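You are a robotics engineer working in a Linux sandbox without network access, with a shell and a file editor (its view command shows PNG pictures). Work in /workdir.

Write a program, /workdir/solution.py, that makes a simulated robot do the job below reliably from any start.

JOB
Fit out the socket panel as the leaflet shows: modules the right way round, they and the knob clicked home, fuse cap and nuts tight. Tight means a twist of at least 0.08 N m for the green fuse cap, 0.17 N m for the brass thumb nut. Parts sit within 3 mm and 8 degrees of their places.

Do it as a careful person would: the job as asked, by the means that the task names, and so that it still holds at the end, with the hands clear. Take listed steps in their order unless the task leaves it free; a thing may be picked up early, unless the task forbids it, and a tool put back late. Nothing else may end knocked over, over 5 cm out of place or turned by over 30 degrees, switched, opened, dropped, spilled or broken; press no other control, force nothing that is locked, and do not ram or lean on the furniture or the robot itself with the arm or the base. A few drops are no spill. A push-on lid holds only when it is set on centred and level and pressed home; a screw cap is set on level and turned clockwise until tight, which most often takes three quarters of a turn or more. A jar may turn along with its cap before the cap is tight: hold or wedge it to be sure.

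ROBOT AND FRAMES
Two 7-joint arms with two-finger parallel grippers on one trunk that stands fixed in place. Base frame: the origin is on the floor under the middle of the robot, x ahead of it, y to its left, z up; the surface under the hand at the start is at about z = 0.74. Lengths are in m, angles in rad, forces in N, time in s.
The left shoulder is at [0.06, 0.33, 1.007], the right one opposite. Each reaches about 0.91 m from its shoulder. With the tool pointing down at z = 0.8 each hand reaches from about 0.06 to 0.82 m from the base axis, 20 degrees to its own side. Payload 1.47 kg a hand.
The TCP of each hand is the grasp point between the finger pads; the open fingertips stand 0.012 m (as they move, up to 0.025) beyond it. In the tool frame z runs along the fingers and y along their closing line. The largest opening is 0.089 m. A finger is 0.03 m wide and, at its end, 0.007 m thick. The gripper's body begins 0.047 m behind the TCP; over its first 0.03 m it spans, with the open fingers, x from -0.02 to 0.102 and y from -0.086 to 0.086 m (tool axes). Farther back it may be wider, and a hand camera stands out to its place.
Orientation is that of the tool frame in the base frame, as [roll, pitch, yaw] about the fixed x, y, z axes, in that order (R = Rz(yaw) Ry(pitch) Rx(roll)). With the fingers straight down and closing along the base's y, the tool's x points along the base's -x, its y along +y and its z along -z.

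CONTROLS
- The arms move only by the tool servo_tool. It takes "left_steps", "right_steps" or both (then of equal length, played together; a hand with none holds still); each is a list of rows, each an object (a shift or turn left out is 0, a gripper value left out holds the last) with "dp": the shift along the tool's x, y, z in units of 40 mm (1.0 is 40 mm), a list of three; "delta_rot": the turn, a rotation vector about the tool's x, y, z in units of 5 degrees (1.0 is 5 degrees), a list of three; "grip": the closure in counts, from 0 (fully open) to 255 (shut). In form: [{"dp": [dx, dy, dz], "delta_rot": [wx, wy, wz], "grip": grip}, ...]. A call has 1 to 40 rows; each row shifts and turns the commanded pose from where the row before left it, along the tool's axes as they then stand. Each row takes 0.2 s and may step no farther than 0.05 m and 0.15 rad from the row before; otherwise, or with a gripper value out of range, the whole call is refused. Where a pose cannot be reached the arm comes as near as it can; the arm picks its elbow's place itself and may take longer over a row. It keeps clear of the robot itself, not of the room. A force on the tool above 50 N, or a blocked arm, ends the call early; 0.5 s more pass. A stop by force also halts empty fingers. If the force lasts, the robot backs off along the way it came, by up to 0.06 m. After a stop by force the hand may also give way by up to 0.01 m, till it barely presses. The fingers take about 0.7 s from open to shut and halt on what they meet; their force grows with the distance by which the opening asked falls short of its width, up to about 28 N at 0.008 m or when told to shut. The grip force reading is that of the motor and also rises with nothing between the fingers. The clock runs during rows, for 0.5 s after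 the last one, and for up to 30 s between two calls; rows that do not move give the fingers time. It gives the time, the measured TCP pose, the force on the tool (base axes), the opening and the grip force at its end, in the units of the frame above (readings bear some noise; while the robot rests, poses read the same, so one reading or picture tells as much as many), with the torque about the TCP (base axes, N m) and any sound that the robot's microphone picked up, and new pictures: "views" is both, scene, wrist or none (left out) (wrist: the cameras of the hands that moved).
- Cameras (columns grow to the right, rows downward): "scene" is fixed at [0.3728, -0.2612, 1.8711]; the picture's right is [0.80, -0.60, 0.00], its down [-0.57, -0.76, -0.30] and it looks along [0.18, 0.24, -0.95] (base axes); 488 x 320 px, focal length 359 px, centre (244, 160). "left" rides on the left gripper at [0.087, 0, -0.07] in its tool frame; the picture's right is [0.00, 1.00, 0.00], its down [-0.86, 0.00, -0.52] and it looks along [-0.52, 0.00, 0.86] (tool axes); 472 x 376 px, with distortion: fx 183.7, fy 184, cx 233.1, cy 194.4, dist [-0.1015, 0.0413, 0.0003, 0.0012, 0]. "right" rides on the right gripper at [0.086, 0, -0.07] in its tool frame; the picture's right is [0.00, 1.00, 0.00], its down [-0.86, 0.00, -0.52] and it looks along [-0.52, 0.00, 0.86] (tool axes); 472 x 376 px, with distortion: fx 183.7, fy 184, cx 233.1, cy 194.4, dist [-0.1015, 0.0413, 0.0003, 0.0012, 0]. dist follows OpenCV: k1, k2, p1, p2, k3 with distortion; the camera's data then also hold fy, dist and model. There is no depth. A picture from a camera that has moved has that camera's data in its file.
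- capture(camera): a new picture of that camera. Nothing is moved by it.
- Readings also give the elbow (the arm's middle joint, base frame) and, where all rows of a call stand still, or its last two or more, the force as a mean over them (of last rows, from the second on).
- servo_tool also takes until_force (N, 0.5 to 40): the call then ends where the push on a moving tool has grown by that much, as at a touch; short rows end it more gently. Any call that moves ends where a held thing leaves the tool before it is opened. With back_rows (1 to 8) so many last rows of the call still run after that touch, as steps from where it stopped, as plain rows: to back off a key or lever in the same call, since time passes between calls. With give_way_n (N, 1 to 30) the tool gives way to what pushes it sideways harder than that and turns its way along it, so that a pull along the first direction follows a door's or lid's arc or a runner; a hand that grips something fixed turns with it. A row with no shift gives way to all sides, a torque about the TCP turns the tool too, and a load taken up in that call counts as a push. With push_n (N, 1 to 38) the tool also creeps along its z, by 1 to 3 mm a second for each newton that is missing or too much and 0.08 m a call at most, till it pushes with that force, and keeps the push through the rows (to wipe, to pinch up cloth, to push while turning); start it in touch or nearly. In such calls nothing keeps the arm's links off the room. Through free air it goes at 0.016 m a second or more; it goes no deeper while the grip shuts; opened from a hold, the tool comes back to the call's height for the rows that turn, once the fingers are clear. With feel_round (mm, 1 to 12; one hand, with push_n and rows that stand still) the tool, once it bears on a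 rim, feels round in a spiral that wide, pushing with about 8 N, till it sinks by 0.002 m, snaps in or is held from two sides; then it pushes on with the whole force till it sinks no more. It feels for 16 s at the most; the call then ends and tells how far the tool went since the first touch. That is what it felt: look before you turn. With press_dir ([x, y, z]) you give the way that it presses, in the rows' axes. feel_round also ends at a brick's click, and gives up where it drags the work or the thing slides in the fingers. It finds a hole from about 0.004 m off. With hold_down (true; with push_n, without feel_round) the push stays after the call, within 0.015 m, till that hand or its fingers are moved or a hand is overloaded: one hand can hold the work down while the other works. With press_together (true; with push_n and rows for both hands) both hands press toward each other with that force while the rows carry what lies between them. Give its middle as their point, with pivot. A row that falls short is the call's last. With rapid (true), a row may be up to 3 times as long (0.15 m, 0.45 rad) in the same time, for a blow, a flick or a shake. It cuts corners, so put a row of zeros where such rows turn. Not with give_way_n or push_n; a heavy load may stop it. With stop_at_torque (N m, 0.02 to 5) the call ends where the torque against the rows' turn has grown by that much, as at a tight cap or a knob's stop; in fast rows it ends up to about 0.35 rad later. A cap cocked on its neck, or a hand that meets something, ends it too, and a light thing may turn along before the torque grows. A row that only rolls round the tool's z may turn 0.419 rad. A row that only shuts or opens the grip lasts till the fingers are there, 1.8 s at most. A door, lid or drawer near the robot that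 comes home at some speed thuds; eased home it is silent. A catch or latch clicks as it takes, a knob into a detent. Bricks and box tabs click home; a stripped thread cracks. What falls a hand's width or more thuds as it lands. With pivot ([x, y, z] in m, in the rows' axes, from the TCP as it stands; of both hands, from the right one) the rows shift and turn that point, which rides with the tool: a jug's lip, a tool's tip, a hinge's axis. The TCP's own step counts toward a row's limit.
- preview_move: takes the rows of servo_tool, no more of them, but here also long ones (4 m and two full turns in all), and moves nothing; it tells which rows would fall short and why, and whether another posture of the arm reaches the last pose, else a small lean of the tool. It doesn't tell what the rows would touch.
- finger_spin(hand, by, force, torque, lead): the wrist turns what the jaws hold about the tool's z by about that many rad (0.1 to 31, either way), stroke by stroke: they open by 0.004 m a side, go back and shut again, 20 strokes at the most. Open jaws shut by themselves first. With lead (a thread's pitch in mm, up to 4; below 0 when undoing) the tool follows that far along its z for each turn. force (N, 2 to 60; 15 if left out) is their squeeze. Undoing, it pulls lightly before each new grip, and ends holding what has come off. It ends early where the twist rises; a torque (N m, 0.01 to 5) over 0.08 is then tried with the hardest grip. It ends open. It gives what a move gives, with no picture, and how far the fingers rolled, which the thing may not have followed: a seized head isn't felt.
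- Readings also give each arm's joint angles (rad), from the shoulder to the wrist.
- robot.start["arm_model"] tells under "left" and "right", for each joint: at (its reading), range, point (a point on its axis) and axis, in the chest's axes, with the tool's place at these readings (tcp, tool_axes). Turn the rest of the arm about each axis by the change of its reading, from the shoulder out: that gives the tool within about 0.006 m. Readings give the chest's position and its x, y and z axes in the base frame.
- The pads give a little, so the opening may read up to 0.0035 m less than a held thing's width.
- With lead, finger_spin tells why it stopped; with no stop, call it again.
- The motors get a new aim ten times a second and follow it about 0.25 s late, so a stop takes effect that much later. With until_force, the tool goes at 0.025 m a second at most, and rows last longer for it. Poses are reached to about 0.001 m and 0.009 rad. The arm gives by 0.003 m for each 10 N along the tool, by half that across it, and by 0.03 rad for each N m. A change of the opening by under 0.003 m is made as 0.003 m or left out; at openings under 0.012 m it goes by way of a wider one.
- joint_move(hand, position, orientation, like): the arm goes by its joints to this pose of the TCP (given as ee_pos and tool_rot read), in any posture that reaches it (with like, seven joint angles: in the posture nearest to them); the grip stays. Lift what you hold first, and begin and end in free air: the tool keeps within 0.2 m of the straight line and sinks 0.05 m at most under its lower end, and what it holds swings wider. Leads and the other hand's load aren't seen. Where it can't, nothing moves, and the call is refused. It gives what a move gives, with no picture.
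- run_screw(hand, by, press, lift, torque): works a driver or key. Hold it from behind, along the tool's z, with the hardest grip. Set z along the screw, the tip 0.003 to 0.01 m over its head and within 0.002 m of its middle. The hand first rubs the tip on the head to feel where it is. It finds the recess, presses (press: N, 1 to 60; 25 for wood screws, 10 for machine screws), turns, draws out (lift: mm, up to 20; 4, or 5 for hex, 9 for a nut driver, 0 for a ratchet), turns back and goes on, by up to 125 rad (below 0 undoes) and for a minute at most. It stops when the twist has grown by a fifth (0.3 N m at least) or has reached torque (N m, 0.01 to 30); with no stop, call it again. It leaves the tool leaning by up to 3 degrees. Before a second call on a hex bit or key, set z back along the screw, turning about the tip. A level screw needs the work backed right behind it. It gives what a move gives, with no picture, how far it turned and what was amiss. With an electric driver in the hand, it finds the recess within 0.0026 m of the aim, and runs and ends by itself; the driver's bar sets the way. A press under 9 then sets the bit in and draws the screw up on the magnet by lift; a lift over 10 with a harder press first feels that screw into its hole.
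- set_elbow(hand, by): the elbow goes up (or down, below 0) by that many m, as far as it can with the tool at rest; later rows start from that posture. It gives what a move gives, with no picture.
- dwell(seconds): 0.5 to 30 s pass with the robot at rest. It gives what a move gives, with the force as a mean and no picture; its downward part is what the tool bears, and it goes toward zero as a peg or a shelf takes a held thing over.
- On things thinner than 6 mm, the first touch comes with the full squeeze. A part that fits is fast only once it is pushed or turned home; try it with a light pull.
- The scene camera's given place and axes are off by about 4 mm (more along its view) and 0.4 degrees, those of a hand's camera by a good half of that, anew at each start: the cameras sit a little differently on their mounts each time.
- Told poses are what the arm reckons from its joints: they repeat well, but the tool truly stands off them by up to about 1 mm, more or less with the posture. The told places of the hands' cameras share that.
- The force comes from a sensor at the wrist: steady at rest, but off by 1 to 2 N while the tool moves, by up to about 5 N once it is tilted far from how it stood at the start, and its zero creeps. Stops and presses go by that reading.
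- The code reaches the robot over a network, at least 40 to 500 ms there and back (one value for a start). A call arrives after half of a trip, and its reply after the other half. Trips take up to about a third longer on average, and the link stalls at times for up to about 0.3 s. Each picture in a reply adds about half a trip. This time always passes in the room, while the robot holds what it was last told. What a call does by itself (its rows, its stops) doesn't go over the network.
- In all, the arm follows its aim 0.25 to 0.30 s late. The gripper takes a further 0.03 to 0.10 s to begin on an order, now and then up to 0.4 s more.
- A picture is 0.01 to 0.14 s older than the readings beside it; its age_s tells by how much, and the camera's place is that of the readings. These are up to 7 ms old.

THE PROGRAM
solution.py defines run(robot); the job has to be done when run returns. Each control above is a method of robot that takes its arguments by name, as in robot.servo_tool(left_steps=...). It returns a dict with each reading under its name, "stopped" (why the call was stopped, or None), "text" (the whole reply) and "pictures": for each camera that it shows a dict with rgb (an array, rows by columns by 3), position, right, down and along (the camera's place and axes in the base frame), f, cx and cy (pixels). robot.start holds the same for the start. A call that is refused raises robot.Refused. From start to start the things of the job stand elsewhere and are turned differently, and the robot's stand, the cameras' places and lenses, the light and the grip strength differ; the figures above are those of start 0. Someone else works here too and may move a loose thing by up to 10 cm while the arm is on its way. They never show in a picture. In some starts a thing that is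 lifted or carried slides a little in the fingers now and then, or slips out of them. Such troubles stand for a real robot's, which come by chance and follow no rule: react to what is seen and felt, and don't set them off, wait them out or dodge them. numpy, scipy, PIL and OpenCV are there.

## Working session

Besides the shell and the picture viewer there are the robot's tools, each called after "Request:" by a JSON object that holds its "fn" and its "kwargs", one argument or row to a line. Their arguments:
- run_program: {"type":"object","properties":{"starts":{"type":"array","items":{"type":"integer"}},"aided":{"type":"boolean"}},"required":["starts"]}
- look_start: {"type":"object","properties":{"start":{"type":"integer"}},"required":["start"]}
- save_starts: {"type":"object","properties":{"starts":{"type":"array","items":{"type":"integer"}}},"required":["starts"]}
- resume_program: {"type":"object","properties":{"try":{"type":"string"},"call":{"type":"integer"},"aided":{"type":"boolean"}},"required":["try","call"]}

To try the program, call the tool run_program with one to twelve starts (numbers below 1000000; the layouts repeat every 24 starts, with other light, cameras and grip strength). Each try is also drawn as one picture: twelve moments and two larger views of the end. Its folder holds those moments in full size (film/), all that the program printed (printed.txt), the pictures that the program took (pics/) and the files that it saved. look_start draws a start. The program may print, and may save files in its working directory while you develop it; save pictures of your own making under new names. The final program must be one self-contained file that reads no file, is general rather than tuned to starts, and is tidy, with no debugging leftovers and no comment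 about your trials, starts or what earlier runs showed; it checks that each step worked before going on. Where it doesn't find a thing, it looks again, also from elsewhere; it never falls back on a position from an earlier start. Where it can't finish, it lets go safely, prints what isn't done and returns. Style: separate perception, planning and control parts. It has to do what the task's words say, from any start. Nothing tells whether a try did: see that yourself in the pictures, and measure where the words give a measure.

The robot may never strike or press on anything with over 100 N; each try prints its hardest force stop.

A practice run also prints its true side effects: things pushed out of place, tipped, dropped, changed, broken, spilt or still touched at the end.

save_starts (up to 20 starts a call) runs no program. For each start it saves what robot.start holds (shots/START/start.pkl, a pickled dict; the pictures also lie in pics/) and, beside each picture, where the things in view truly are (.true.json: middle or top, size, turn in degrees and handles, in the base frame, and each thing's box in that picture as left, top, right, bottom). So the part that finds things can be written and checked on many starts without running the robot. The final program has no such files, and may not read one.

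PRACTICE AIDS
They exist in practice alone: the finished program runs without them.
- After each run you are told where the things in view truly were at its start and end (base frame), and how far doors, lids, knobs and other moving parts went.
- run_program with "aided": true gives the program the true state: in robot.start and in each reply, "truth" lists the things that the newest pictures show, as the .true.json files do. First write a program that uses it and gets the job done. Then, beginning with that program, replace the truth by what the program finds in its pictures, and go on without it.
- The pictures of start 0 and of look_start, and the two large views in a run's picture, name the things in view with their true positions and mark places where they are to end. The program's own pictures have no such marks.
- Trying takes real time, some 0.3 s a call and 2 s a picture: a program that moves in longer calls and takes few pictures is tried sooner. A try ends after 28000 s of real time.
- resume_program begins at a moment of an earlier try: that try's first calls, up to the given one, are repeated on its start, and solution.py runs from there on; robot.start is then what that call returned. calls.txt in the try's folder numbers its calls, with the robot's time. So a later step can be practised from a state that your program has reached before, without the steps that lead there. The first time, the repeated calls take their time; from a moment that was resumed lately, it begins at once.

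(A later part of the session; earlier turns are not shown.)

```bash
cd /workdir && cat src/30_plan.py
```

```text
# ======================================================================================================
# Planning
# ======================================================================================================

SIDES = ("left", "right")
SHOULDERS = {"left": np.array([0.06, 0.33, 1.007]), "right": np.array([0.06, -0.33, 1.007])}
PARKING = {"left": np.array([0.33, 0.33, 1.0]), "right": np.array([0.33, -0.33, 1.0])}
RELAY_COST = 1.0  # the cost of putting a part down and taking it up again; all costs are in this unit
HOVER = 0.045


def hand_turn(yaw, lean):
    """The tool's axes with its camera on the side yaw and the fingers leaning by lean toward that side."""
    cy, sy, cl, sl = np.cos(yaw), np.sin(yaw), np.cos(lean), np.sin(lean)
    return np.array([[cy * cl, sy, cy * sl], [sy * cl, -cy, sy * sl], [sl, 0, -cl]])


def yaw_of(pose):
    return heading(pose.R[:, 1]) + np.pi / 2


def lean_of(pose):
    return angle_between(pose.R[:, 2], -EZ)


def lean_to_camera(pose):
    return float(np.arcsin(np.clip(pose.R[2, 0], -1, 1)))


def azimuth(side, point):
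    return heading(point - SHOULDERS[side])


def twist(side, pose):
    """About how far the last joint stands from the middle of its range."""
    return wrap(yaw_of(pose) - azimuth(side, pose.p))


def hand_pose(side, place, twisted, lean):
    return Pose(hand_turn(azimuth(side, place) + twisted, lean), place)


def strain(side, pose):
    """Near 0 for a pose that the arm takes with ease, over 1 for one at its limits."""
    wrist = pose.p - 0.247 * pose.R[:, 2]
    offset = wrist - SHOULDERS[side]
    along = offset @ pose.R[:, 2]
    across = np.sqrt(max(offset @ offset - along ** 2, 0))
    stretch, twisted = np.hypot(along, across - 0.076), abs(twist(side, pose))
    lean = lean_of(pose)
    from_other_hand = np.linalg.norm(wrist - PARKING[side] * (1, -1, 1))
    beyond = max(stretch - 0.627, 0.5 * (0.29 - across), 0.3 * (0.25 - offset[0]), 0.5 * (0.29 - from_other_hand),
                 0.1 * (twisted - 160 * DEG + 0.5 * lean), 0.1 * (lean - 14 * DEG - twisted) * (lean > 55 * DEG), 0)
    return (beyond / 0.012) ** 2 + 0.1 * (twisted / np.pi) ** 2 + 0.05 * (stretch / 0.63) ** 6 + max(0.4 - across, 0)


class Room:
    """The heights that a hand has to keep above while it deals with one part, and the poses that have failed."""

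    def __init__(self, bench, without=None, failed=()):
        self.failed = list(failed)
        known, clutter = bench.heights(without), bench.clutter.copy()
        for part in bench.loose:
            cv2.fillConvexPoly(clutter, MAP.outline(part.centre + (part.corners - part.centre) * 1.8), TABLE_Z, shift=4)
        self.panel, self.rack = bench.panel, bench.rack
        self.tight = self._widened(np.maximum(known, clutter), 2 * MM)
        self.roomy = self._widened(self.tight, 6 * MM)
        self.wide = self._widened(self.roomy, 6 * MM)
        self._plates = [part for part in bench.loose if part.kind in PLATES]
        self._space = None

    @staticmethod
    def _widened(heights, by):
        size = 2 * round(by / MAP.cell) + 1
        return cv2.dilate(heights, cv2.getStructuringElement(cv2.MORPH_ELLIPSE, (size, size)))

    @staticmethod
    def depth(heights, points):
        """How far the points reach under the heights; below 0 where they are clear."""
        return float((heights[MAP.index(points)] - points[:, 2]).max())

    def effort(self, side, pose):
        """The strain of coming down to the pose, and more where a pose like it has failed."""
        failures = sum(np.linalg.norm(other.p - pose.p) < 0.03
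                       and np.linalg.norm(turn_vector(other.R.T @ pose.R)) < 20 * DEG for other in self.failed)
        return max(strain(side, pose), strain(side, pose.shifted(HOVER * EZ))) + 0.6 * failures

    def crowding(self, pose, opening, load=None):
        """Near 0 where the hand and the points of its load are well clear, over 1 where they would touch."""
        fingers, body = pose(finger_points(opening)), pose(HAND_BODY)
        touching = max(self.depth(self.tight, fingers), self.depth(self.roomy, body) + 2 * MM)
        if load is not None:
            touching = max(touching, self.depth(self.tight, pose(load)) - 1.5 * MM)
        near = max(self.depth(self.roomy, fingers), self.depth(self.wide, body) + 10 * MM)
        return 2 * np.sqrt(max(touching, 0) / MM) + 0.3 * np.clip(near / (5 * MM), 0, 1)

    def headroom(self, pose, opening, load=None):
        """How much higher the hand has to be to travel safely."""
        points = np.vstack([finger_points(opening), HAND_BODY] + ([] if load is None else [load]))
        points = pose(points)
        return max(self.depth(self.roomy, points), TABLE_Z + 0.026 - points[:, 2].min()) + 0.018

    def space(self, points):
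        """How far the bench is bare around the points."""
        if self._space is None:
            self._space = ndimage.distance_transform_edt(self.tight < TABLE_Z + MM) * MAP.cell
        return self._space[MAP.index(points)]

    def free_spots(self):
        """Places on the bench in front of the panel that both arms reach, with their costs, best first."""
        spots = [np.array([self.panel.p[0] - back, y, TABLE_Z])
                 for back in (0.13, 0.16, 0.19, 0.22) for y in np.arange(-0.16, 0.161, 0.04)]
        costs = [(max(0.075 - self.space(spot), 0) / 0.03) ** 2
                 + np.linalg.norm(spot - (self.panel.p[0] - 0.16, 0, TABLE_Z)) for spot in spots]
        return sorted(zip(costs, spots), key=lambda entry: entry[0])

    def peril(self, points):
        """How bad it would be to drop a small part at the points: 0 on the bare bench, most by the loose plates."""
        peril = np.clip(1.5 - self.space(points) / 0.03, 0, 1)
        for plate in self._plates:
            peril += 3 * (np.abs(plate.pose.inverse()(points)) < plate.kind.size / 2 + 0.045)[..., :2].all(axis=-1)
        return peril


class Chain:
    """The joints of an arm, as the robot describes them at its start."""

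    def __init__(self, start, side, tool):
        model = start["arm_model"][side]
        chest = Pose(np.transpose(start["chest axes"]), start["chest position"])
        self.side, self.tool = side, tool
        self.points, self.axes = chest(model["point"]), unit(model["axis"]) @ chest.R.T
        self.zero = np.array(model["at"])
        self.low, self.high = np.transpose(model["range"]) + [[0.12], [-0.12]]
        self.low[5] = -35 * DEG  # bent back any farther, the hand comes near the forearm

    def follow(self, joints):
        """The tool's pose at these joint angles, and its rates of shift and turn with each of them."""
        link, points, axes = Pose(), [], []
        for point, axis, angle in zip(self.points, self.axes, joints - self.zero):
            points.append(link(point))
            axes.append(link.R @ axis)
            link = link * Pose().turned(turn(angle * axis), point)
        tool = link * self.tool
        return tool, np.hstack([np.cross(axes, tool.p - np.array(points)), axes]).T

    def settle(self, pose, joints, wanted, weights, weight_of_axes=100):
        """The joint angles for the pose that lie nearest to the wanted ones, and how badly they do."""
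        scale = np.repeat([300, weight_of_axes], 3)

        def misfit(q):
            tool = self.follow(q)[0]
            return np.r_[scale * np.r_[tool.p - pose.p, turn_vector(tool.R @ pose.R.T)], weights * (q - wanted)]

        found = least_squares(misfit, np.clip(joints, self.low, self.high), bounds=(self.low, self.high),
                              jac=lambda q: np.vstack([scale[:, None] * self.follow(q)[1], np.diag(weights)]),
                              ftol=1e-4, max_nfev=60)
        return found.x, found.cost

    def nearest_posture(self, pose, joints, loosely=False):
        """The joint angles for the pose that lie nearest to these; if loosely, the tool's axes may give a little."""
        return self.settle(pose, joints, joints, np.full(7, 0.3), 1 if loosely else 100)[0]

    def posture(self, pose, near=None):
        """The joint angles for the pose with the elbow straight up and the wrist's joints far from their ends."""
        sense = -self.axes[0, 2]
        guess = np.array([-sense * azimuth(self.side, pose.p), 0.5, 0, 1.8, 0, 1, sense * twist(self.side, pose)])
        guesses = [guess + bend * np.eye(7)[4] for bend in (0, -1.2, 1.2)] if near is None else [near]
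        weights = np.array([0.01, 0.01, 1, 0.01, 0.35, 0.01, 0.12])
        return min((self.settle(pose, q, np.zeros(7), weights) for q in guesses), key=lambda found: found[1])[0]


def shortfall(chain, first, last, room, opening, load):
    """How much higher a swing from the first posture to the last would have to be."""
    change = np.abs(last - first)
    steps = np.linspace(first, last, int(change.max() / (6 * DEG) + change[:4].max() / (3 * DEG)) + 2)
    return max(0.0, *(room.headroom(chain.follow(q)[0], opening, load) for q in steps))


def plan_route(chain, joints, start, goal, room, opening, load=None):
    """A way from start to goal, or None: how far to rise first, and the poses and postures to swing through then.

    The last of these poses lies straight over the goal.
    """
    heights = np.array([0, 0.012, 0.025, 0.04, 0.06, 0.09, 0.13])
    final = chain.posture(goal)
    firsts = [chain.nearest_posture(start.shifted(h * EZ), joints) for h in heights]
    lasts = [chain.posture(goal.shifted(h * EZ), final) for h in heights]
    best = np.inf, None
    for i, j in sorted(np.ndindex(len(heights), len(heights)), key=lambda ij: heights[list(ij)].sum()):
        if heights[i] + heights[j] >= best[0]:
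            break
        cost = heights[i] + heights[j] + 50 * shortfall(chain, firsts[i], lasts[j], room, opening, load)
        if cost < best[0]:
            best = cost, (heights[i], [(goal.shifted(heights[j] * EZ), lasts[j])])
    in_the_open = Pose(hand_turn(0, 0), (0.47, 0.5 * SHOULDERS[chain.side][1], 1.0))
    drawn_back = [end.shifted((in_the_open.p - end.p) / 2) for end in (goal, start)]
    for middle in [in_the_open] + [pose for pose in drawn_back if strain(chain.side, pose) < 1]:
        if best[0] <= 0.3:
            break
        over = chain.posture(middle)
        cost = 0.3 + 50 * sum(shortfall(chain, end, over, room, opening, load) for end in (firsts[-2], lasts[-2]))
        if cost < best[0]:
            best = cost, (heights[-2], [(middle, over), (goal.shifted(heights[-2] * EZ), lasts[-2])])
    return best[1] if best[0] < 1 else None


def plan_track(side, start, goal, room, opening):
    """The corners of the track between the tool's poses on which a small part is least in peril."""
    def passable(place):
        gone, left = (np.linalg.norm(place - pose.p) for pose in (start, goal))
        pose = hand_pose(side, place, np.interp(gone, (0, gone + left), twists), max(lean_to_camera(start), 0))
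        return strain(side, pose) < 0.6 and room.headroom(pose, opening) < 0.05

    twists = twist(side, start), twist(side, goal)
    places = filter(passable, Grid(0.04, (0.36, -0.7)).at_height(TABLE_Z + 0.08).reshape(-1, 3))
    places = np.array([start.p, goal.p, *places]) * (1, 1, 0)
    lengths = np.linalg.norm(places - places[:, None], axis=2) + MM
    costs, (a, b) = 30 * lengths, np.nonzero(lengths < 0.095)
    costs[a, b] = lengths[a, b] * (1 + 6 * room.peril(np.linspace(places[a], places[b], 7)).mean(axis=0))
    onward, track = dijkstra(costs, indices=1, return_predecessors=True)[1], [0]
    while track[-1] != 1:
        track.append(onward[track[-1]])
    return places[track]


def stages(chain, first, last, track):
    """Yields poses and postures, a short way apart, between two postures at the ends of the track."""
    covered = np.r_[0, np.linalg.norm(np.diff(track, axis=0)[:, :2], axis=1).cumsum()]
    turning = np.abs(last - first)[4:] / np.array([25, 25, 60]) / DEG
    for share in np.linspace(0, 1, int(max(covered[-1] / 0.08, *turning)) + 2)[1:-1]:
        place = np.r_[[np.interp(share * covered[-1], covered, values) for values in np.transpose(track)[:2]], TABLE_Z]
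        posture = first + share * (last - first)
        swung = chain.follow(posture)[0]
        yield Pose(turn((azimuth(chain.side, place) - azimuth(chain.side, swung.p)) * EZ) @ swung.R, place), posture


def plan_carry(chain, joints, start, goal, room, opening, load):
    """Like plan_route, for a hand with a load: a low way in short stages, which the arm takes gently.

    A load that is to be tipped is tipped only where it has arrived.
    """
    side, small = chain.side, np.ptp(load, axis=0).max() < 0.1
    tipped = abs(lean_to_camera(goal) - lean_to_camera(start)) > 45 * DEG
    arrival = hand_pose(side, goal.p, twist(side, goal), 0) if tipped else goal
    track = plan_track(side, start, arrival, room, opening) if small else [start.p, goal.p]
    there, final = chain.posture(arrival), chain.posture(goal)
    tipping = [(arrival, there), *stages(chain, there, final, [goal.p])] if tipped else []
    poses, postures = zip((start, joints), *stages(chain, joints, there, track), *tipping, (goal, final))
    on_the_way = [0 < k < len(poses) - 1 for k in range(len(poses))]
    lifts = [max(room.headroom(pose, opening, load) + MM, 0) for pose in poses]
    for _ in range(4):
        poses = [pose.shifted(lift * EZ) for pose, lift in zip(poses, lifts)]
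        if any(pose.p[2] > TABLE_Z + 0.2 for pose in poses):
            break
        postures = list(map(chain.nearest_posture, poses, postures, on_the_way))
        poses[1:-1] = [chain.follow(posture)[0] for posture in postures[1:-1]]
        missing = [shortfall(chain, a, b, room, opening, load) for a, b in zip(postures, postures[1:])]
        if max(missing) < 2 * MM:
            return poses[0].p[2] - start.p[2], list(zip(poses, postures))[1:]
        lifts = np.maximum([0] + missing, missing + [0])
    return plan_route(chain, joints, start, goal, room, opening, load)


def plan_look(point, direction, distance, camera, room, heights):
    """An arm and a pose from which its camera sees the point over the heights, about from the direction."""
    options = []
    for yaw in np.arange(24) * 15 * DEG:
        for lean in np.array([-15, 0, 15, 30, 45, 60]) * DEG:
            R = hand_turn(yaw, lean)
            for aim in (-0.35, 0, 0.2):
                sight = R @ camera.R @ unit((0, aim, 1))
                hidden = room.depth(heights, point - 5 * MM * EZ - np.outer(np.arange(0.01, 0.09, 0.004), sight))
                miss = 3 * angle_between(-sight, direction) ** 2 + 0.2 * abs(aim) + np.clip(hidden / 0.01, 0, 1.5)
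                for farther in (1, 1.25, 1.6) if miss < 4 else ():
                    pose = Pose(R, point - sight * distance * farther - R @ camera.p)
                    options += [(miss + farther + strain(side, pose), side, pose) for side in SIDES]
    best = np.inf, None, None
    for cost, side, pose in sorted(options, key=lambda option: option[0]):
        if cost >= best[0]:
            break
        cost += 100 * max(room.headroom(pose, FULL_OPENING), 0)
        if cost < best[0]:
            best = cost, side, pose
    return best[1:]


def plan_touch(point, room):
    """An arm and a pose in which its shut fingertips stand on the point."""
    poses = [Pose(hand_turn(yaw, 0), point + fingertip(0) * EZ) for yaw in np.arange(24) * 15 * DEG]
    return min(((side, pose) for side in SIDES for pose in poses),
               key=lambda option: room.effort(*option) + room.crowding(option[1].shifted(5 * MM * EZ), 0))


@dataclass(eq=False)
class Grasp:
    """A way to take a part; hold is the tool's pose in the part's frame."""
    side: str
    hold: Pose
    width: float
    opening: float
    cost: float
    askew: bool = False


@dataclass(eq=False)
class Move:
    """A grasp and the pose that the part is to be brought to: in its seat, on the bench, or None for anywhere."""
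    grasp: Grasp
    end: Pose
    cost: float
    seats: bool


def pinch(middle, yaw, lean, low, contact, width):
    """The tool's pose with the pads on a part at the height contact and their lowest corner at low."""
    R, slope, depth = hand_turn(yaw, lean), max(np.tan(abs(lean)), 1e-6), contact - low
    cover = min(depth / slope, 30 * MM / np.cos(lean) - depth * slope) - depth * slope
    way = 1 if lean >= 0 else -1
    corner = np.r_[middle[:2] - way * cover / 2 * np.array([np.cos(yaw), np.sin(yaw)]), low]
    return Pose(R, corner - R @ (-way * 15 * MM, 0, fingertip(width)))


def pinches(part, leans, grip_height, slides, askew):
    """Yields tool poses on the part, each with the width between the pads, a cost and whether it is askew."""
    kind, corners = part.kind, part.pose(part.kind.body.corners)
    foot, top = corners[:, 2].min(), corners[:, 2].max()
    low = foot + grip_height if grip_height else max(foot + (0.1 if kind is FUSE else 1.5) * MM, top - 20 * MM)
    on_its_side = kind.round and abs(part.pose.R[2, 2]) < 0.5
    contact = part.centre[2] if on_its_side else low + 0.65 * (top - low)
    base = heading(part.pose.R[:, 2] if abs(part.pose.R[2, 2]) < 0.5 else part.pose.R[:, 0])
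    for step in range(24):
        yaw, off = base + step * 15 * DEG, min(step % 6, -step % 6) if on_its_side or not kind.round else 0
        ahead, across = hand_turn(yaw, 0).T[:2]
        span = (part.corners - part.centre) @ across
        width = np.ptp(span)
        awkward = width > (2 * kind.size[0] if kind is FUSE else min(np.ptp(corners @ across), kind.size.max()) + MM)
        if (askew or not off) and width < 0.07:
            for lean in leans:
                for slide in slides:
                    middle = part.centre + slide * ahead + (span.min() + width / 2) * across
                    cost = 0.6 * lean ** 2 + 10 * abs(slide) + 0.3 * awkward + (0.5 + 0.15 * off if off else 0)
                    yield pinch(middle, yaw, lean, low, contact, width), width, cost, bool(off)


def rib_pinches(plate):
    """Tool poses on the rib between the two middle windows of the wide plate."""
    for yaw in heading(plate.pose.R[:, 0]) + np.array([0, np.pi]):
        for lean in np.array([0, 10, 20, 30]) * DEG:
            pose = pinch(plate.centre, yaw, lean, plate.pose.p[2] + MM, plate.centre[2] + 2 * MM, 13 * MM)
            yield pose, 13 * MM, 0.6 * lean ** 2, False


def rate_grasps(part, candidates, room):
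    """The candidates as grasps of either arm, best first."""
    grasps, back = [], part.pose.inverse()
    for pose, width, cost, askew in candidates:
        efforts = {side: room.effort(side, pose) for side in SIDES}
        if min(efforts.values()) > 4:
            continue
        closed = room.crowding(pose, width)
        crowding, opening = min((max(closed, room.crowding(pose, width + 2 * gap)) + extra, width + 2 * gap)
                                for gap, extra in ((7 * MM, 0), (4.5 * MM, 0.1), (2.5 * MM, 0.35)))
        grasps += [Grasp(side, back * pose, width, opening, cost + crowding + efforts[side], askew) for side in SIDES]
    return sorted(grasps, key=lambda grasp: grasp.cost)


def plan_seating(part, seat, room):
    """The best move that takes the part straight to its seat, or None."""
    kind, target = part.kind, room.panel * seat.pose
    if part.upright:
        leans = {FUSE: (0, 10, 20, 30, 40), NARROW_PLATE: (0, 8, 15), WIDE_PLATE: (0, 8, 15)}.get(kind, (0,))
        slides = (0, -12, 12) if kind in PLATES else (0,) if kind.round else (0, -5, 5)
        candidates = pinches(part, np.array(leans) * DEG, kind.grip_height * MM,
                             np.array(slides) * MM, False)
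    elif kind is FUSE:
        candidates = pinches(part, np.array([60, 66, 72]) * DEG, 0, [-11 * MM], False)
    else:
        return None
    ends = [target * level_pose(0, 0, 0, yaw) for yaw in np.arange(24 if kind.round else 1) * 15 * DEG]
    best = None
    for grasp in rate_grasps(part, candidates, room):
        if best and grasp.cost >= best.cost:
            break
        for end in ends:
            pose = end * grasp.hold
            cost = grasp.cost + room.effort(grasp.side, pose)
            if lean_of(pose) < 70 * DEG and (best is None or cost < best.cost):
                cost += room.crowding(pose, grasp.width + 6 * MM)
                if best is None or cost < best.cost:
                    best = Move(grasp, end, cost, True)
    return best


def plan_setting_down(kind, grasp, lean, room, count):
    """Costs and poses, best first, in which the hand can set its part down while it leans by lean."""
    load, options, spots = grasp.hold.inverse()(kind.skin), [], room.free_spots()[:count]
    if kind in PLATES and room.rack and not grasp.askew:
        behind_panel = room.panel.inverse()(room.rack.p)[0]
        spots.append((-0.3, room.rack((max(0.135 - behind_panel, -4 * MM), 0, RACK.high[2]))))
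    for spot_cost, spot in spots:
        for yaw in heading(room.panel.R[:, 0]) + np.arange(24) * 15 * DEG:
            R = hand_turn(yaw, lean) @ grasp.hold.R.T
            if kind in PLATES and R[:, 1] @ room.panel.R[:, 1] < 0.985:
                continue
            end = resting(kind, R, spot, spot[2])
            pose = end * grasp.hold
            cost = spot_cost + room.effort(grasp.side, pose)
            if cost < 3:
                options.append((cost + room.crowding(pose, grasp.width + 10 * MM, load), end))
    return sorted(options, key=lambda option: option[0])


def fetching_grasps(part, room):
    """The grasps for moving the part as it lies; one that lies close by something is taken by the pads' edges."""
    def rated(leans, slides, grip_height=0.0):
        candidates = pinches(part, np.array(leans) * DEG, grip_height, np.array(slides) * MM, part.kind not in PLATES)
        return rate_grasps(part, candidates, room)

    if part.kind is WIDE_PLATE:
        return rate_grasps(part, rib_pinches(part), room)
    if part.kind is NARROW_PLATE:
        return rated((15, 25, 35), (0, -20, 20), MM)
    grasps = rated(range(0, 51, 10), (0, -5, 5))
    if grasps and grasps[0].cost > 0.8:
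        grasps += rated((0, 15, 30), (-8, 8, -11, 11, -13.5, 13.5))
    return sorted(grasps, key=lambda grasp: grasp.cost)


def standing_up_grasps(part, room):
    """The grasps in which a quarter turn about the closing line, camera upward, brings the part's top nearer to up."""
    def suits(pose, width, *_):
        top, camera_side = part.pose.R[:, 2], turn(yaw_of(pose) * EZ)[:, 0]
        over_bench = (pose(finger_points(width)) @ camera_side).min() - (part.corners @ camera_side).min()
        return over_bench > 2.5 * MM and max(top @ camera_side, -top[2]) > 0.85

    candidates = pinches(part, np.array([-25, -18]) * DEG, 1.5 * MM, np.arange(0, 14, 2.6) * MM, False)
    return rate_grasps(part, [candidate for candidate in candidates if suits(*candidate)], room)


def plan_rescue(part, room):
    """The move that takes a perched part as well as it can be got at, or None."""
    kind, height = part.kind, np.ptp(part.corners[:, 2])
    candidates = [(*rib[:3], True) for rib in rib_pinches(part)] if kind is WIDE_PLATE and part.upright else []
    for share in (0, 0.3, 0.5, 0.7):
        candidates += [(pose, width + 3 * MM, cost + share, True) for pose, width, cost, _ in pinches(
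            part, np.array([0, 15, 30]) * DEG, share * height, np.array([0, -6, 6]) * MM, kind not in PLATES)]
    return next((Move(grasp, None, grasp.cost, False) for grasp in rate_grasps(part, candidates, room)), None)


def cost_to_go(part, seat, room):
    """About what it will cost to bring the part to its seat."""
    move = plan_seating(part, seat, room)
    costs = [move.cost if move else np.inf]
    if not part.upright and part.kind is not FUSE:
        relays = 2 if part.pose.R[2, 2] < -0.85 else 1
        costs += [relays * RELAY_COST + grasp.cost for grasp in standing_up_grasps(part, room)[:1]]
    return min(costs + [6.0])


def plan_move(part, seat, room):
    """The next move for the part: to its seat, or to the bench in front of the panel on the way there."""
    if part.perched:
        return plan_rescue(part, room)
    best = plan_seating(part, seat, room)
    if best and (best.cost < RELAY_COST or (part.kind is FUSE and part.upright)):
        return best
    kind = part.kind
    ways = [(grasp, 0) for grasp in fetching_grasps(part, room)[:3]]
    if not part.upright and kind is not FUSE:
        ways = [(grasp, np.pi / 2) for grasp in standing_up_grasps(part, room)[:3]] + ways
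    at_present = cost_to_go(part, seat, room)
    for grasp, tip in ways:
        lean = lean_to_camera(part.pose * grasp.hold) + tip
        least = grasp.cost + RELAY_COST + (0 if tip or part.upright or kind is FUSE else RELAY_COST)
        for cost, end in plan_setting_down(kind, grasp, lean, room, 12 if tip or kind in PLATES else 5)[:20]:
            if best and least + cost > best.cost - 0.45:
                break
            afterwards = cost_to_go(Part(kind, end), seat, room)
            cost += grasp.cost + RELAY_COST + afterwards
            if (tip or afterwards < at_present - 0.2) and (best is None or cost < best.cost):
                best = Move(grasp, end, cost, False)
    return best
```

```bash
cd /workdir && cat src/50_job.py
```

```text
# ======================================================================================================
# The job
# ======================================================================================================

PARTS = {SOCKET: 3, CHARGER: 1, TIMER: 1, WHITE_SWITCH: 4, RED_SWITCH: 1, PILOT: 1, KNOB: 1, FUSE_STAND: 1,
         CAP: 1, NARROW_PLATE: 1, WIDE_PLATE: 1, NUT: 4}

# For the left hand, in the panel's frame: the TCP's place and height, the hand's twist and its lean.
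SURVEY = [(-0.12, 0.10, 0.90, 110, 0), (0.02, 0.07, 0.90, 10, 0), (0.04, 0.18, 0.90, -110, 0),
          (0.24, 0.39, 0.90, 0, 30), (0.06, 0.34, 0.90, 0, 30), (-0.12, 0.32, 0.90, 0, 15)]
AFIELD = {"left": [(-0.17, 0.55, 0.92, -15, 0), (-0.19, 0.72, 0.92, 0, 15)], "right": []}


class GivenUp(Exception):
    """A step cannot be done."""


class Job:
    def __init__(self, robot):
        self.robot = robot
        self.arms = {side: Arm(robot, side) for side in SIDES}
        self.wanted = {**PARTS, FUSE: 1}
        self.bench = None
        self.done = []
        self.random = np.random.default_rng(0)
        self.held = None  # the part in a hand, with its grasp

    # ---- getting about

    @staticmethod
    def make_ready(arm):
        """Brings the hand over the bench's front with the elbow up, clear of the wall, and only then rolls it round."""
        ready = hand_pose(arm.side, np.array([0.42, 0.8 * SHOULDERS[arm.side][1], 1.04]), 0, 0)
        posture = arm.chain.posture(ready)
        unrolled = np.r_[posture[:6], arm.joints[6]]
        arm.swing(arm.chain.follow(unrolled)[0], unrolled)
        arm.swing(ready, posture)

    def travel(self, arm, goal, room, opening=None, load=None):
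        """Brings the arm to the goal, with the other one parked. load holds the points of a held part."""
        for other in self.arms.values():
            if other is not arm:
                self.park(other, room)
        self.route(arm, goal, room, opening, load)

    @staticmethod
    def route(arm, goal, room, opening=None, load=None):
        plan = plan_route if load is None else plan_carry
        route = plan(arm.chain, arm.joints, arm.pose, goal, room, opening or arm.opening, load)
        if route is None:
            raise Mishap(f"there is no clear way for the {arm.side} arm")
        rise, swings = route
        if rise:
            arm.rise(rise)
        if opening and abs(opening - arm.opening) > 2 * MM:
            arm.set_opening(opening)
        for pose, joints in swings:
            arm.swing(pose, joints)
        if arm.aim.p[2] > goal.p[2]:
            arm.move(goal, rest=1)
        arm.trim(goal, 4 * MM, 3 * DEG, 1)

    def park(self, arm, room):
        if not arm.parked:
            self.route(arm, Pose(hand_turn(0, 0), PARKING[arm.side]), room)
            arm.parked = True

    # ---- looking

    def look_round(self, arm, stops, wander=0.0):
        """Views of this arm's half of the bench from those stops that are clear, or from up to wander beside them."""
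        room, views = Room(self.bench), []
        mirror = 1 if arm.side == "left" else -1
        for far, left, z, twisted, lean in stops:
            place = np.r_[self.bench.panel((far, mirror * (left - wander * self.random.random()), 0))[:2], z]
            pose = hand_pose(arm.side, place, mirror * twisted * DEG, lean * DEG)
            lift = max(room.headroom(pose, FULL_OPENING), 0)
            if lift < 0.05:
                try:
                    self.travel(arm, pose.shifted(lift * EZ), room, FULL_OPENING)
                except Mishap as mishap:
                    print(f"Looking from where the hand is: {mishap}.")
                views.append(arm.look())
        return views

    def survey(self):
        """Finds the panel, calibrates the hand cameras on it, and finds the parts."""
        views = [View(self.robot.start["pictures"]["scene"])] + [arm.start_view for arm in self.arms.values()]
        for arm in self.arms.values():
            self.make_ready(arm)
        panel = find_panel(views) or find_panel(views + [arm.look() for arm in self.arms.values()])
        if panel is None:
            raise GivenUp("the panel was not found")
        self.bench, views, panels = Bench(panel), [], []
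        for arm in self.arms.values():
            own = self.look_round(arm, SURVEY)
            arm.mount, panel = calibrate(own, self.bench.panel)
            views += own + self.look_round(arm, AFIELD[arm.side])
            panels.append(np.r_[panel.p, heading(panel.R[:, 0])])
        self.bench = Bench(level_pose(*np.mean(panels, axis=0)))
        self.bench.find_parts(PARTS, views, self.bench.panel.p, 1.5)
        self.bench.find_surroundings(views)

    def look_at(self, point, direction, distance, part=None):
        """A view of the point, or of the part there; no two of them are taken from quite the same direction."""
        room, direction = Room(self.bench), unit(unit(direction) + self.random.normal(0, 0.1, 3))
        side, pose = plan_look(point, direction, distance, self.arms["left"].camera, room, self.bench.heights(part))
        self.travel(self.arms[side], pose, room, FULL_OPENING)
        return self.arms[side].look()

    def look_closely(self, point, spread, distance):
        """Three views of the point from all round, each about spread off the vertical."""
        return [self.look_at(point, EZ + spread * side, distance) for side in circle(2000, 0, count=3)]

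    def find_in(self, kind, views, near, radius, least):
        """Looks for parts of the kind about the point near, on the bench and then on other things."""
        if kind is FUSE and self.bench.sees_fuse_in_stand(views):
            return True
        if self.bench.find_parts({kind: self.wanted[kind]}, views, near, radius, least):
            return True
        guesses = [] if kind in PLATES else self.bench.perches(kind, views, near)[:3]
        return any(self.bench.find_perched(guess, self.look_closely(guess.centre, 0.55, 0.19)) for guess in guesses)

    def search(self, kind, near=None, least=GOOD_MATCH):
        """Looks for parts of the kind: first around the point near, then all over the bench."""
        if near is not None:
            near = np.r_[near[:2], TABLE_Z]
            if self.find_in(kind, self.look_closely(near, 0.35, 0.27), near, 0.25, least):
                return
        views = [view for arm in self.arms.values() for view in self.look_round(arm, SURVEY + AFIELD[arm.side], 0.08)]
        self.find_in(kind, views, self.bench.panel.p if near is None else near, 1.5, least)

    def lose(self, part):
        """Forgets a part that is not where it was thought to be, and looks for it."""
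        self.bench.loose.remove(part)
        self.search(part.kind, part.centre)

    def miss(self, part):
        """Looks for a part that a close view does not show where it was thought to be."""
        self.bench.misses.append((part.kind, part.centre))
        self.lose(part)
        raise Mishap(f"the {part.kind.name} is not where it was")

    def inspect(self, part):
        """Looks at the part from one side after another until its way round is known."""
        for _ in range(8):
            if part.sure:
                return
            face = part.pose.R[:, 2]
            if part.kind.marks and face[2] < -0.5:
                break
            if part.kind.round and abs(face[2]) > 0.5:
                direction = EZ + 0.7 * unit(SHOULDERS["left"] - part.centre)
            else:
                direction = EZ if part.kind is PILOT else 1.2 * EZ + face
            if not find_again(part, self.bench.view_of(part, self.look_at(part.centre, direction, 0.16, part))):
                self.miss(part)
            orient(part)

    # ---- taking and putting down

    def confirm(self, part, view):
        """Checks in a view from close by that the part still lies where and as it was planned."""
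        before, view = part.pose, self.bench.view_of(part, view)
        if not find_again(part, view, self.bench.shapes(part)):
            self.miss(part)
        if np.linalg.norm(part.pose.p - before.p) > 7 * MM:
            part.views, part.sure = [view], part.kind in PLATES
            raise Mishap(f"the {part.kind.name} has been moved")
        if part.kind.marks and part.upright and face_evidence(part.kind, part.pose, [view]) < 0:
            part.views = [view]
            orient(part)
            if np.linalg.norm(turn_vector(before.R.T @ part.pose.R)) > 30 * DEG:
                raise Mishap(f"the {part.kind.name} lies another way round")

    def approach(self, part, grasp, room):
        """Brings the open fingers round the part; gives the pose that they were aimed at."""
        arm = self.arms[grasp.side]
        self.travel(arm, (part.pose * grasp.hold).shifted(HOVER * EZ), room, grasp.opening)
        if not part.perched:
            self.confirm(part.stand or part, arm.look())
        if part.stand:
            part.pose.p = part.stand.pose(FUSE_IN_STAND.p)
        goal = part.pose * grasp.hold
        above = goal.shifted((part.corners[:, 2].max() + 6 * MM - goal(finger_points(grasp.opening))[:, 2].min()) * EZ)
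        arm.move(above, rest=1)
        arm.trim(above)
        thin = np.ptp(part.corners[:, 2]) < 7 * MM  # then the fingertips have to stand on the bench
        if arm.feel_down(goal.shifted(-2 * MM * thin * EZ), 5, 2 * MM if thin else 4 * MM):
            if arm.pose.p[2] - goal.p[2] > (6 if part.perched else 3) * MM:
                raise Mishap(f"the fingers met something on their way to the {part.kind.name}")
            if not thin:
                arm.rise(MM)
        return goal

    def pick(self, part, grasp, room):
        """Takes the part and lifts it."""
        arm = self.arms[grasp.side]
        goal = self.approach(part, grasp, room)
        arm.set_opening(0)
        if part.stand:
            part.stand, self.bench.fuse_in_stand = None, False
            self.bench.loose.append(part)
        if arm.opening < 0.5 * part.kind.size.min() if grasp.askew else abs(arm.opening - grasp.width) > 4 * MM:
            arm.set_opening(max(grasp.opening, arm.opening + 4 * MM))
            arm.rise()
            self.lose(part)
            raise Mishap(f"the fingers did not close on the {part.kind.name} as planned")
        stood_off = goal.R.T @ (arm.pose.p - goal.p) * (1, 0, 1)  # the pads centre the part between them
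        grasp.hold, grasp.width = grasp.hold * Pose(p=stood_off), arm.opening
        if part.kind in PLATES and arm.opening < 0.02 and abs(grasp.hold.R[1, 1]) < 0.5:  # held by its faces
            face, pad = part.pose.R[:, 2], goal.R[:, 1]
            grasp.hold = part.pose.turned(turn_onto(face, pad * np.sign(pad @ face)), part.centre).inverse() * goal
        if part.perched and arm.feel_down(arm.aim.shifted(0.02 * EZ), 7):
            arm.set_opening(max(grasp.opening, arm.opening + 4 * MM))
            raise Mishap(f"what was taken for the {part.kind.name} does not come away")
        self.held = part, grasp
        arm.rise(0.03)

    def carry(self, part, grasp, end, height, room):
        """Brings the held part to this height over its end pose and looks how it is held; gives the view."""
        arm = self.arms[grasp.side]
        self.travel(arm, end.shifted(height * EZ) * grasp.hold, room, load=grasp.hold.inverse()(part.kind.skin))
        if arm.opening < 0.5 * grasp.width:
            raise Mishap(f"the {part.kind.name} has slipped out")
        view = arm.look()
        part.pose = find_held(part.kind, arm.pose * grasp.hold.inverse(), view)
        grasp.hold = part.pose.inverse() * arm.pose
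        return view

    def let_go(self, grasp, gap, aside=0.0):
        arm = self.arms[grasp.side]
        arm.set_opening(grasp.width + 2 * gap)
        self.held = None
        arm.move(arm.aim.shifted(HOVER * EZ + aside), step=0.02)

    def set_down(self, part, grasp, end, room):
        """Puts the held part on the bench. A plate that is held on edge is tipped onto its back."""
        arm, unsure = self.arms[grasp.side], (20 if grasp.askew else 6) * MM
        self.carry(part, grasp, end, 0.03, room)
        goal, floor = end * grasp.hold, end(part.kind.shape.corners)[:, 2].min()
        if not arm.feel_down(goal.shifted(8 * MM * EZ), 5):
            arm.feel_down(goal.shifted(-unsure * EZ), 3, 2 * MM)
        if arm.pose.p[2] - goal.p[2] > unsure + 6 * MM:
            raise Mishap(f"something lies where the {part.kind.name} was to be put down")
        part.pose = resting(part.kind, end.R, (arm.pose * grasp.hold.inverse())(part.kind.body.centre), floor)
        part.views, part.sure = [], part.sure and not grasp.askew
        on_edge = part.kind in PLATES and abs(end.R[2, 2]) < 0.5
        self.let_go(grasp, 6 * MM, -0.06 * on_edge * end.R[:, 2] * (1, 1, 0))
        if grasp.askew:
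            self.lose(part)

    def put_aside(self, part, grasp, failed):
        """Puts the held part on the bench wherever there is room, and looks how it has come to lie."""
        room, grasp.askew = Room(self.bench, part, failed), True
        places = plan_setting_down(part.kind, grasp, lean_to_camera(self.arms[grasp.side].pose), room, 12)
        if not places:
            raise GivenUp(f"there is no place to put down the {part.kind.name}")
        failed.append(places[0][1] * grasp.hold)
        self.set_down(part, grasp, places[0][1], room)
        failed.pop()

    # ---- fitting

    def offer(self, part, grasp, seat, end, room):
        """Lowers the held part onto its seat until it bears; gives the tool's pose for the part fully home."""
        arm, entry = self.arms[grasp.side], (seat.rim - seat.foot) * MM
        in_panel = self.bench.panel.inverse() * end
        view = self.carry(part, grasp, end, entry + 0.016, room)
        view = view.behind([(part.kind.shape, part.pose)])
        panel = self.bench.locate_panel(view, seat.pose.p, 0.3 if part.kind in PLATES else 0.11)
        home = panel * in_panel * grasp.hold
        above = home.shifted((entry + 4 * MM) * EZ)
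        arm.move(above, step=0.01, rest=1)
        if part.kind in PLATES:
            arm.trim(above, 0.4 * MM, 0.15 * DEG, 4)
        else:
            arm.trim(above)
        arm.heard = ""
        arm.feel_down(home.shifted(-4 * MM * EZ), 4, 2 * MM)
        return home

    def insert(self, part, grasp, seat, end, room):
        """Brings the held part into the mouth of its seat; gives the pose that the part has when it is home."""
        arm = self.arms[grasp.side]
        for _ in range(3):
            home = self.offer(part, grasp, seat, end, room)
            if arm.pose.p[2] - home.p[2] > seat.entered * MM or seat.kind is NUT:
                arm.feel_in(10, 4)
            if arm.pose.p[2] - home.p[2] < seat.entered * MM:
                return home * grasp.hold.inverse()
            arm.rise(0.02)
        raise Mishap(f"{seat} did not go in")

    def feel_seated(self, part, seat):
        """Checks with the shut fingertips that the part is down in its seat, and presses one home that clicks."""
        room = Room(self.bench)
        side, pose = plan_touch(part.pose(part.kind.shape.high * EZ), room)
        arm = self.arms[side]
        self.travel(arm, pose.shifted(0.03 * EZ), room, MM)
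        touched = arm.feel_down(pose.shifted(-8 * MM * EZ), 3, 3 * MM)
        if touched and seat.fastening == "click":
            arm.press(38, 2.6)
            arm.ease_off()
        proud = arm.pose.p[2] - pose.p[2]
        arm.rise()
        if not touched:
            self.lose(part)
            raise Mishap(f"{seat} is not in its place")
        if proud > 2 * MM:
            part.pose = part.pose.shifted(proud * EZ)
            raise Mishap(f"{seat} is not fully down")

    def stroke(self, part, grasp, seat, turned, angle, step, torque):
        """Turns a part on its thread by half a turn; gives how far it went and whether the twist has risen to torque.

        The stroke begins and ends with the fingers across the panel, where they have room to open.
        """
        arm, lead = self.arms[grasp.side], seat.pitch * MM / (2 * np.pi)
        height = part.kind.grip_height * MM + fingertip(grasp.width) + max(2 * np.pi * seat.turns - turned, 0) * lead
        start = Pose(hand_turn(heading(self.bench.panel.R[:, 0]) + angle / 2, 0), part.pose.p + height * EZ)
        if not arm.reach_round(start, grasp.width + 6.5 * MM, 9 * MM):
            return 0.0, False
        rolled, risen = arm.wring(angle, angle * lead, step, torque)
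        if arm.opening < 0.5 * grasp.width:
            raise Mishap(f"{seat} is gone")
        return rolled, risen

    def screw_home(self, part, grasp, seat):
        """Turns the held part down until it twice stands its torque; if that comes too soon or never, takes it off."""
        arm, full = self.arms[grasp.side], 2 * np.pi * seat.turns
        turned, stood = 0.0, 0
        for _ in range(2 * seat.turns + 8):
            step = 0.4 if turned < full - 4 else 0.12
            margin = 1.5 if turned < full + 4 else 1.2  # weak fingers slip before they reach the first
            rolled, risen = self.stroke(part, grasp, seat, turned, np.pi, step, margin * seat.torque)
            turned, stood = turned + rolled, stood + 1 if risen else 0
            if stood == 2:
                break
        if stood == 2 and turned > 0.85 * full:
            return self.let_go(grasp, 3 * MM)
        for left in np.arange(min(turned, full), -2 * np.pi, -np.pi):
            self.stroke(part, grasp, seat, left, -np.pi, 0.4, 1.0)
        if arm.go(arm.aim.shifted(0.012 * EZ), step=3 * MM, until_force=6):
            raise Mishap(f"{seat} did not screw down")
        self.let_go(grasp, 3 * MM)
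        raise GivenUp(f"{seat} is stuck on its thread")

    def fit(self, part, grasp, seat, end, room):
        """Brings the held part home in its seat and lets go of it."""
        arm = self.arms[grasp.side]
        part.pose = self.insert(part, grasp, seat, end, room)
        if seat.fastening == "thread":
            return self.screw_home(part, grasp, seat)
        if seat.fastening == "click":
            for _ in range(2):
                if "snap" not in arm.heard:
                    arm.press(38, 2.6)
            arm.ease_off()
        self.let_go(grasp, 3.5 * MM)
        if part.kind not in PLATES and "snap" not in arm.heard:
            self.feel_seated(part, seat)

    # ---- the steps of the leaflet

    def next_part(self, seat):
        """The loose part for the seat; the fuse is given as it stands in its stand."""
        def sought():
            return FUSE_STAND if seat.kind is FUSE and self.bench.fuse_in_stand else seat.kind

        for least in np.linspace(GOOD_MATCH, FAIR_MATCH + 0.02, 4):
            if not self.bench.of_kind(sought()):
                self.search(sought(), least=least)
        if not self.bench.of_kind(sought()):
            raise GivenUp(f"the {seat.kind.name} was not found")
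        in_front = np.array([self.bench.panel.p[0] - 0.16, 0, TABLE_Z])
        part = min(self.bench.of_kind(sought()), key=lambda p: np.linalg.norm(p.centre - in_front) - p.perched)
        return Part(FUSE, part.pose * FUSE_IN_STAND, sure=True, stand=part) if part.kind is FUSE_STAND else part

    def recover(self, failed):
        """Lifts the hands clear; puts down a part that is still held, and looks for one that has fallen."""
        for arm in self.arms.values():
            if not arm.parked:
                arm.aim = arm.pose
                arm.rise(0.03)
        for part in [part for part in self.bench.loose if part.perched and not self.held]:
            self.lose(part)
        if self.held:
            part, grasp = self.held
            arm = self.arms[grasp.side]
            part.pose = arm.pose * grasp.hold.inverse()
            if arm.opening > 0.5 * grasp.width:
                return self.put_aside(part, grasp, failed)
            self.held = None
            self.lose(part)

    def advance(self, seat, failed):
        """Makes the next move with a part for the seat; tells whether the part is now fitted.

        The pose that the hand is on its way to is kept in failed until it has done its work there.
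        """
        part = self.next_part(seat)
        self.inspect(part)
        room = Room(self.bench, part.stand or part, failed)
        move = plan_move(part, seat, room)
        if move is None:
            raise GivenUp(f"the {part.kind.name} is out of reach")
        failed.append(part.pose * move.grasp.hold)
        self.pick(part, move.grasp, room)
        failed.pop()
        if move.end is None:
            self.put_aside(part, move.grasp, failed)
            return False
        failed.append(move.end * move.grasp.hold)
        if move.seats:
            self.fit(part, move.grasp, seat, move.end, room)
            self.bench.loose.remove(part)
        else:
            self.set_down(part, move.grasp, move.end, room)
        failed.pop()
        return move.seats

    def fill(self, seat):
        """Does one step of the leaflet."""
        troubled, failed = False, []
        for _ in range(24):
            try:
                if troubled:
                    self.recover(failed)
                troubled = False
                if self.advance(seat, failed):
                    self.bench.fitted.append((seat.kind, seat.pose))
                    self.wanted[seat.kind] -= 1
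                    self.done.append(seat)
                    return
            except Mishap as mishap:
                print(f"Trying again: {mishap}.")
                troubled = True
        raise GivenUp(f"{seat} could not be fitted")

    def release(self):
        """Lowers a part that is still held until it bears, and lets go of it."""
        if self.held:
            grasp = self.held[1]
            arm = self.arms[grasp.side]
            arm.aim = arm.pose
            arm.feel_down(arm.pose.shifted((TABLE_Z - arm.pose.p[2]) * EZ), 3)
            self.let_go(grasp, 6 * MM)

    def finish(self):
        """Leaves both hands empty and clear of the work."""
        steps = [self.release] + [lambda arm=arm: self.park(arm, Room(self.bench)) for arm in self.arms.values()]
        for step in steps if self.bench else ():
            try:
                step()
            except Mishap as mishap:
                print(f"While clearing away: {mishap}.")


def run(robot):
    job = Job(robot)
    try:
        job.survey()
        for seat in LEAFLET:
            job.fill(seat)
    except (GivenUp, Mishap, robot.Refused) as reason:
        print(f"Stopping: {reason}.")
    job.finish()
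    left = [seat.kind.name for seat in LEAFLET if seat not in job.done]
    print("Not fitted: " + ", ".join(left) + "." if left else "The panel is fitted out.")
```

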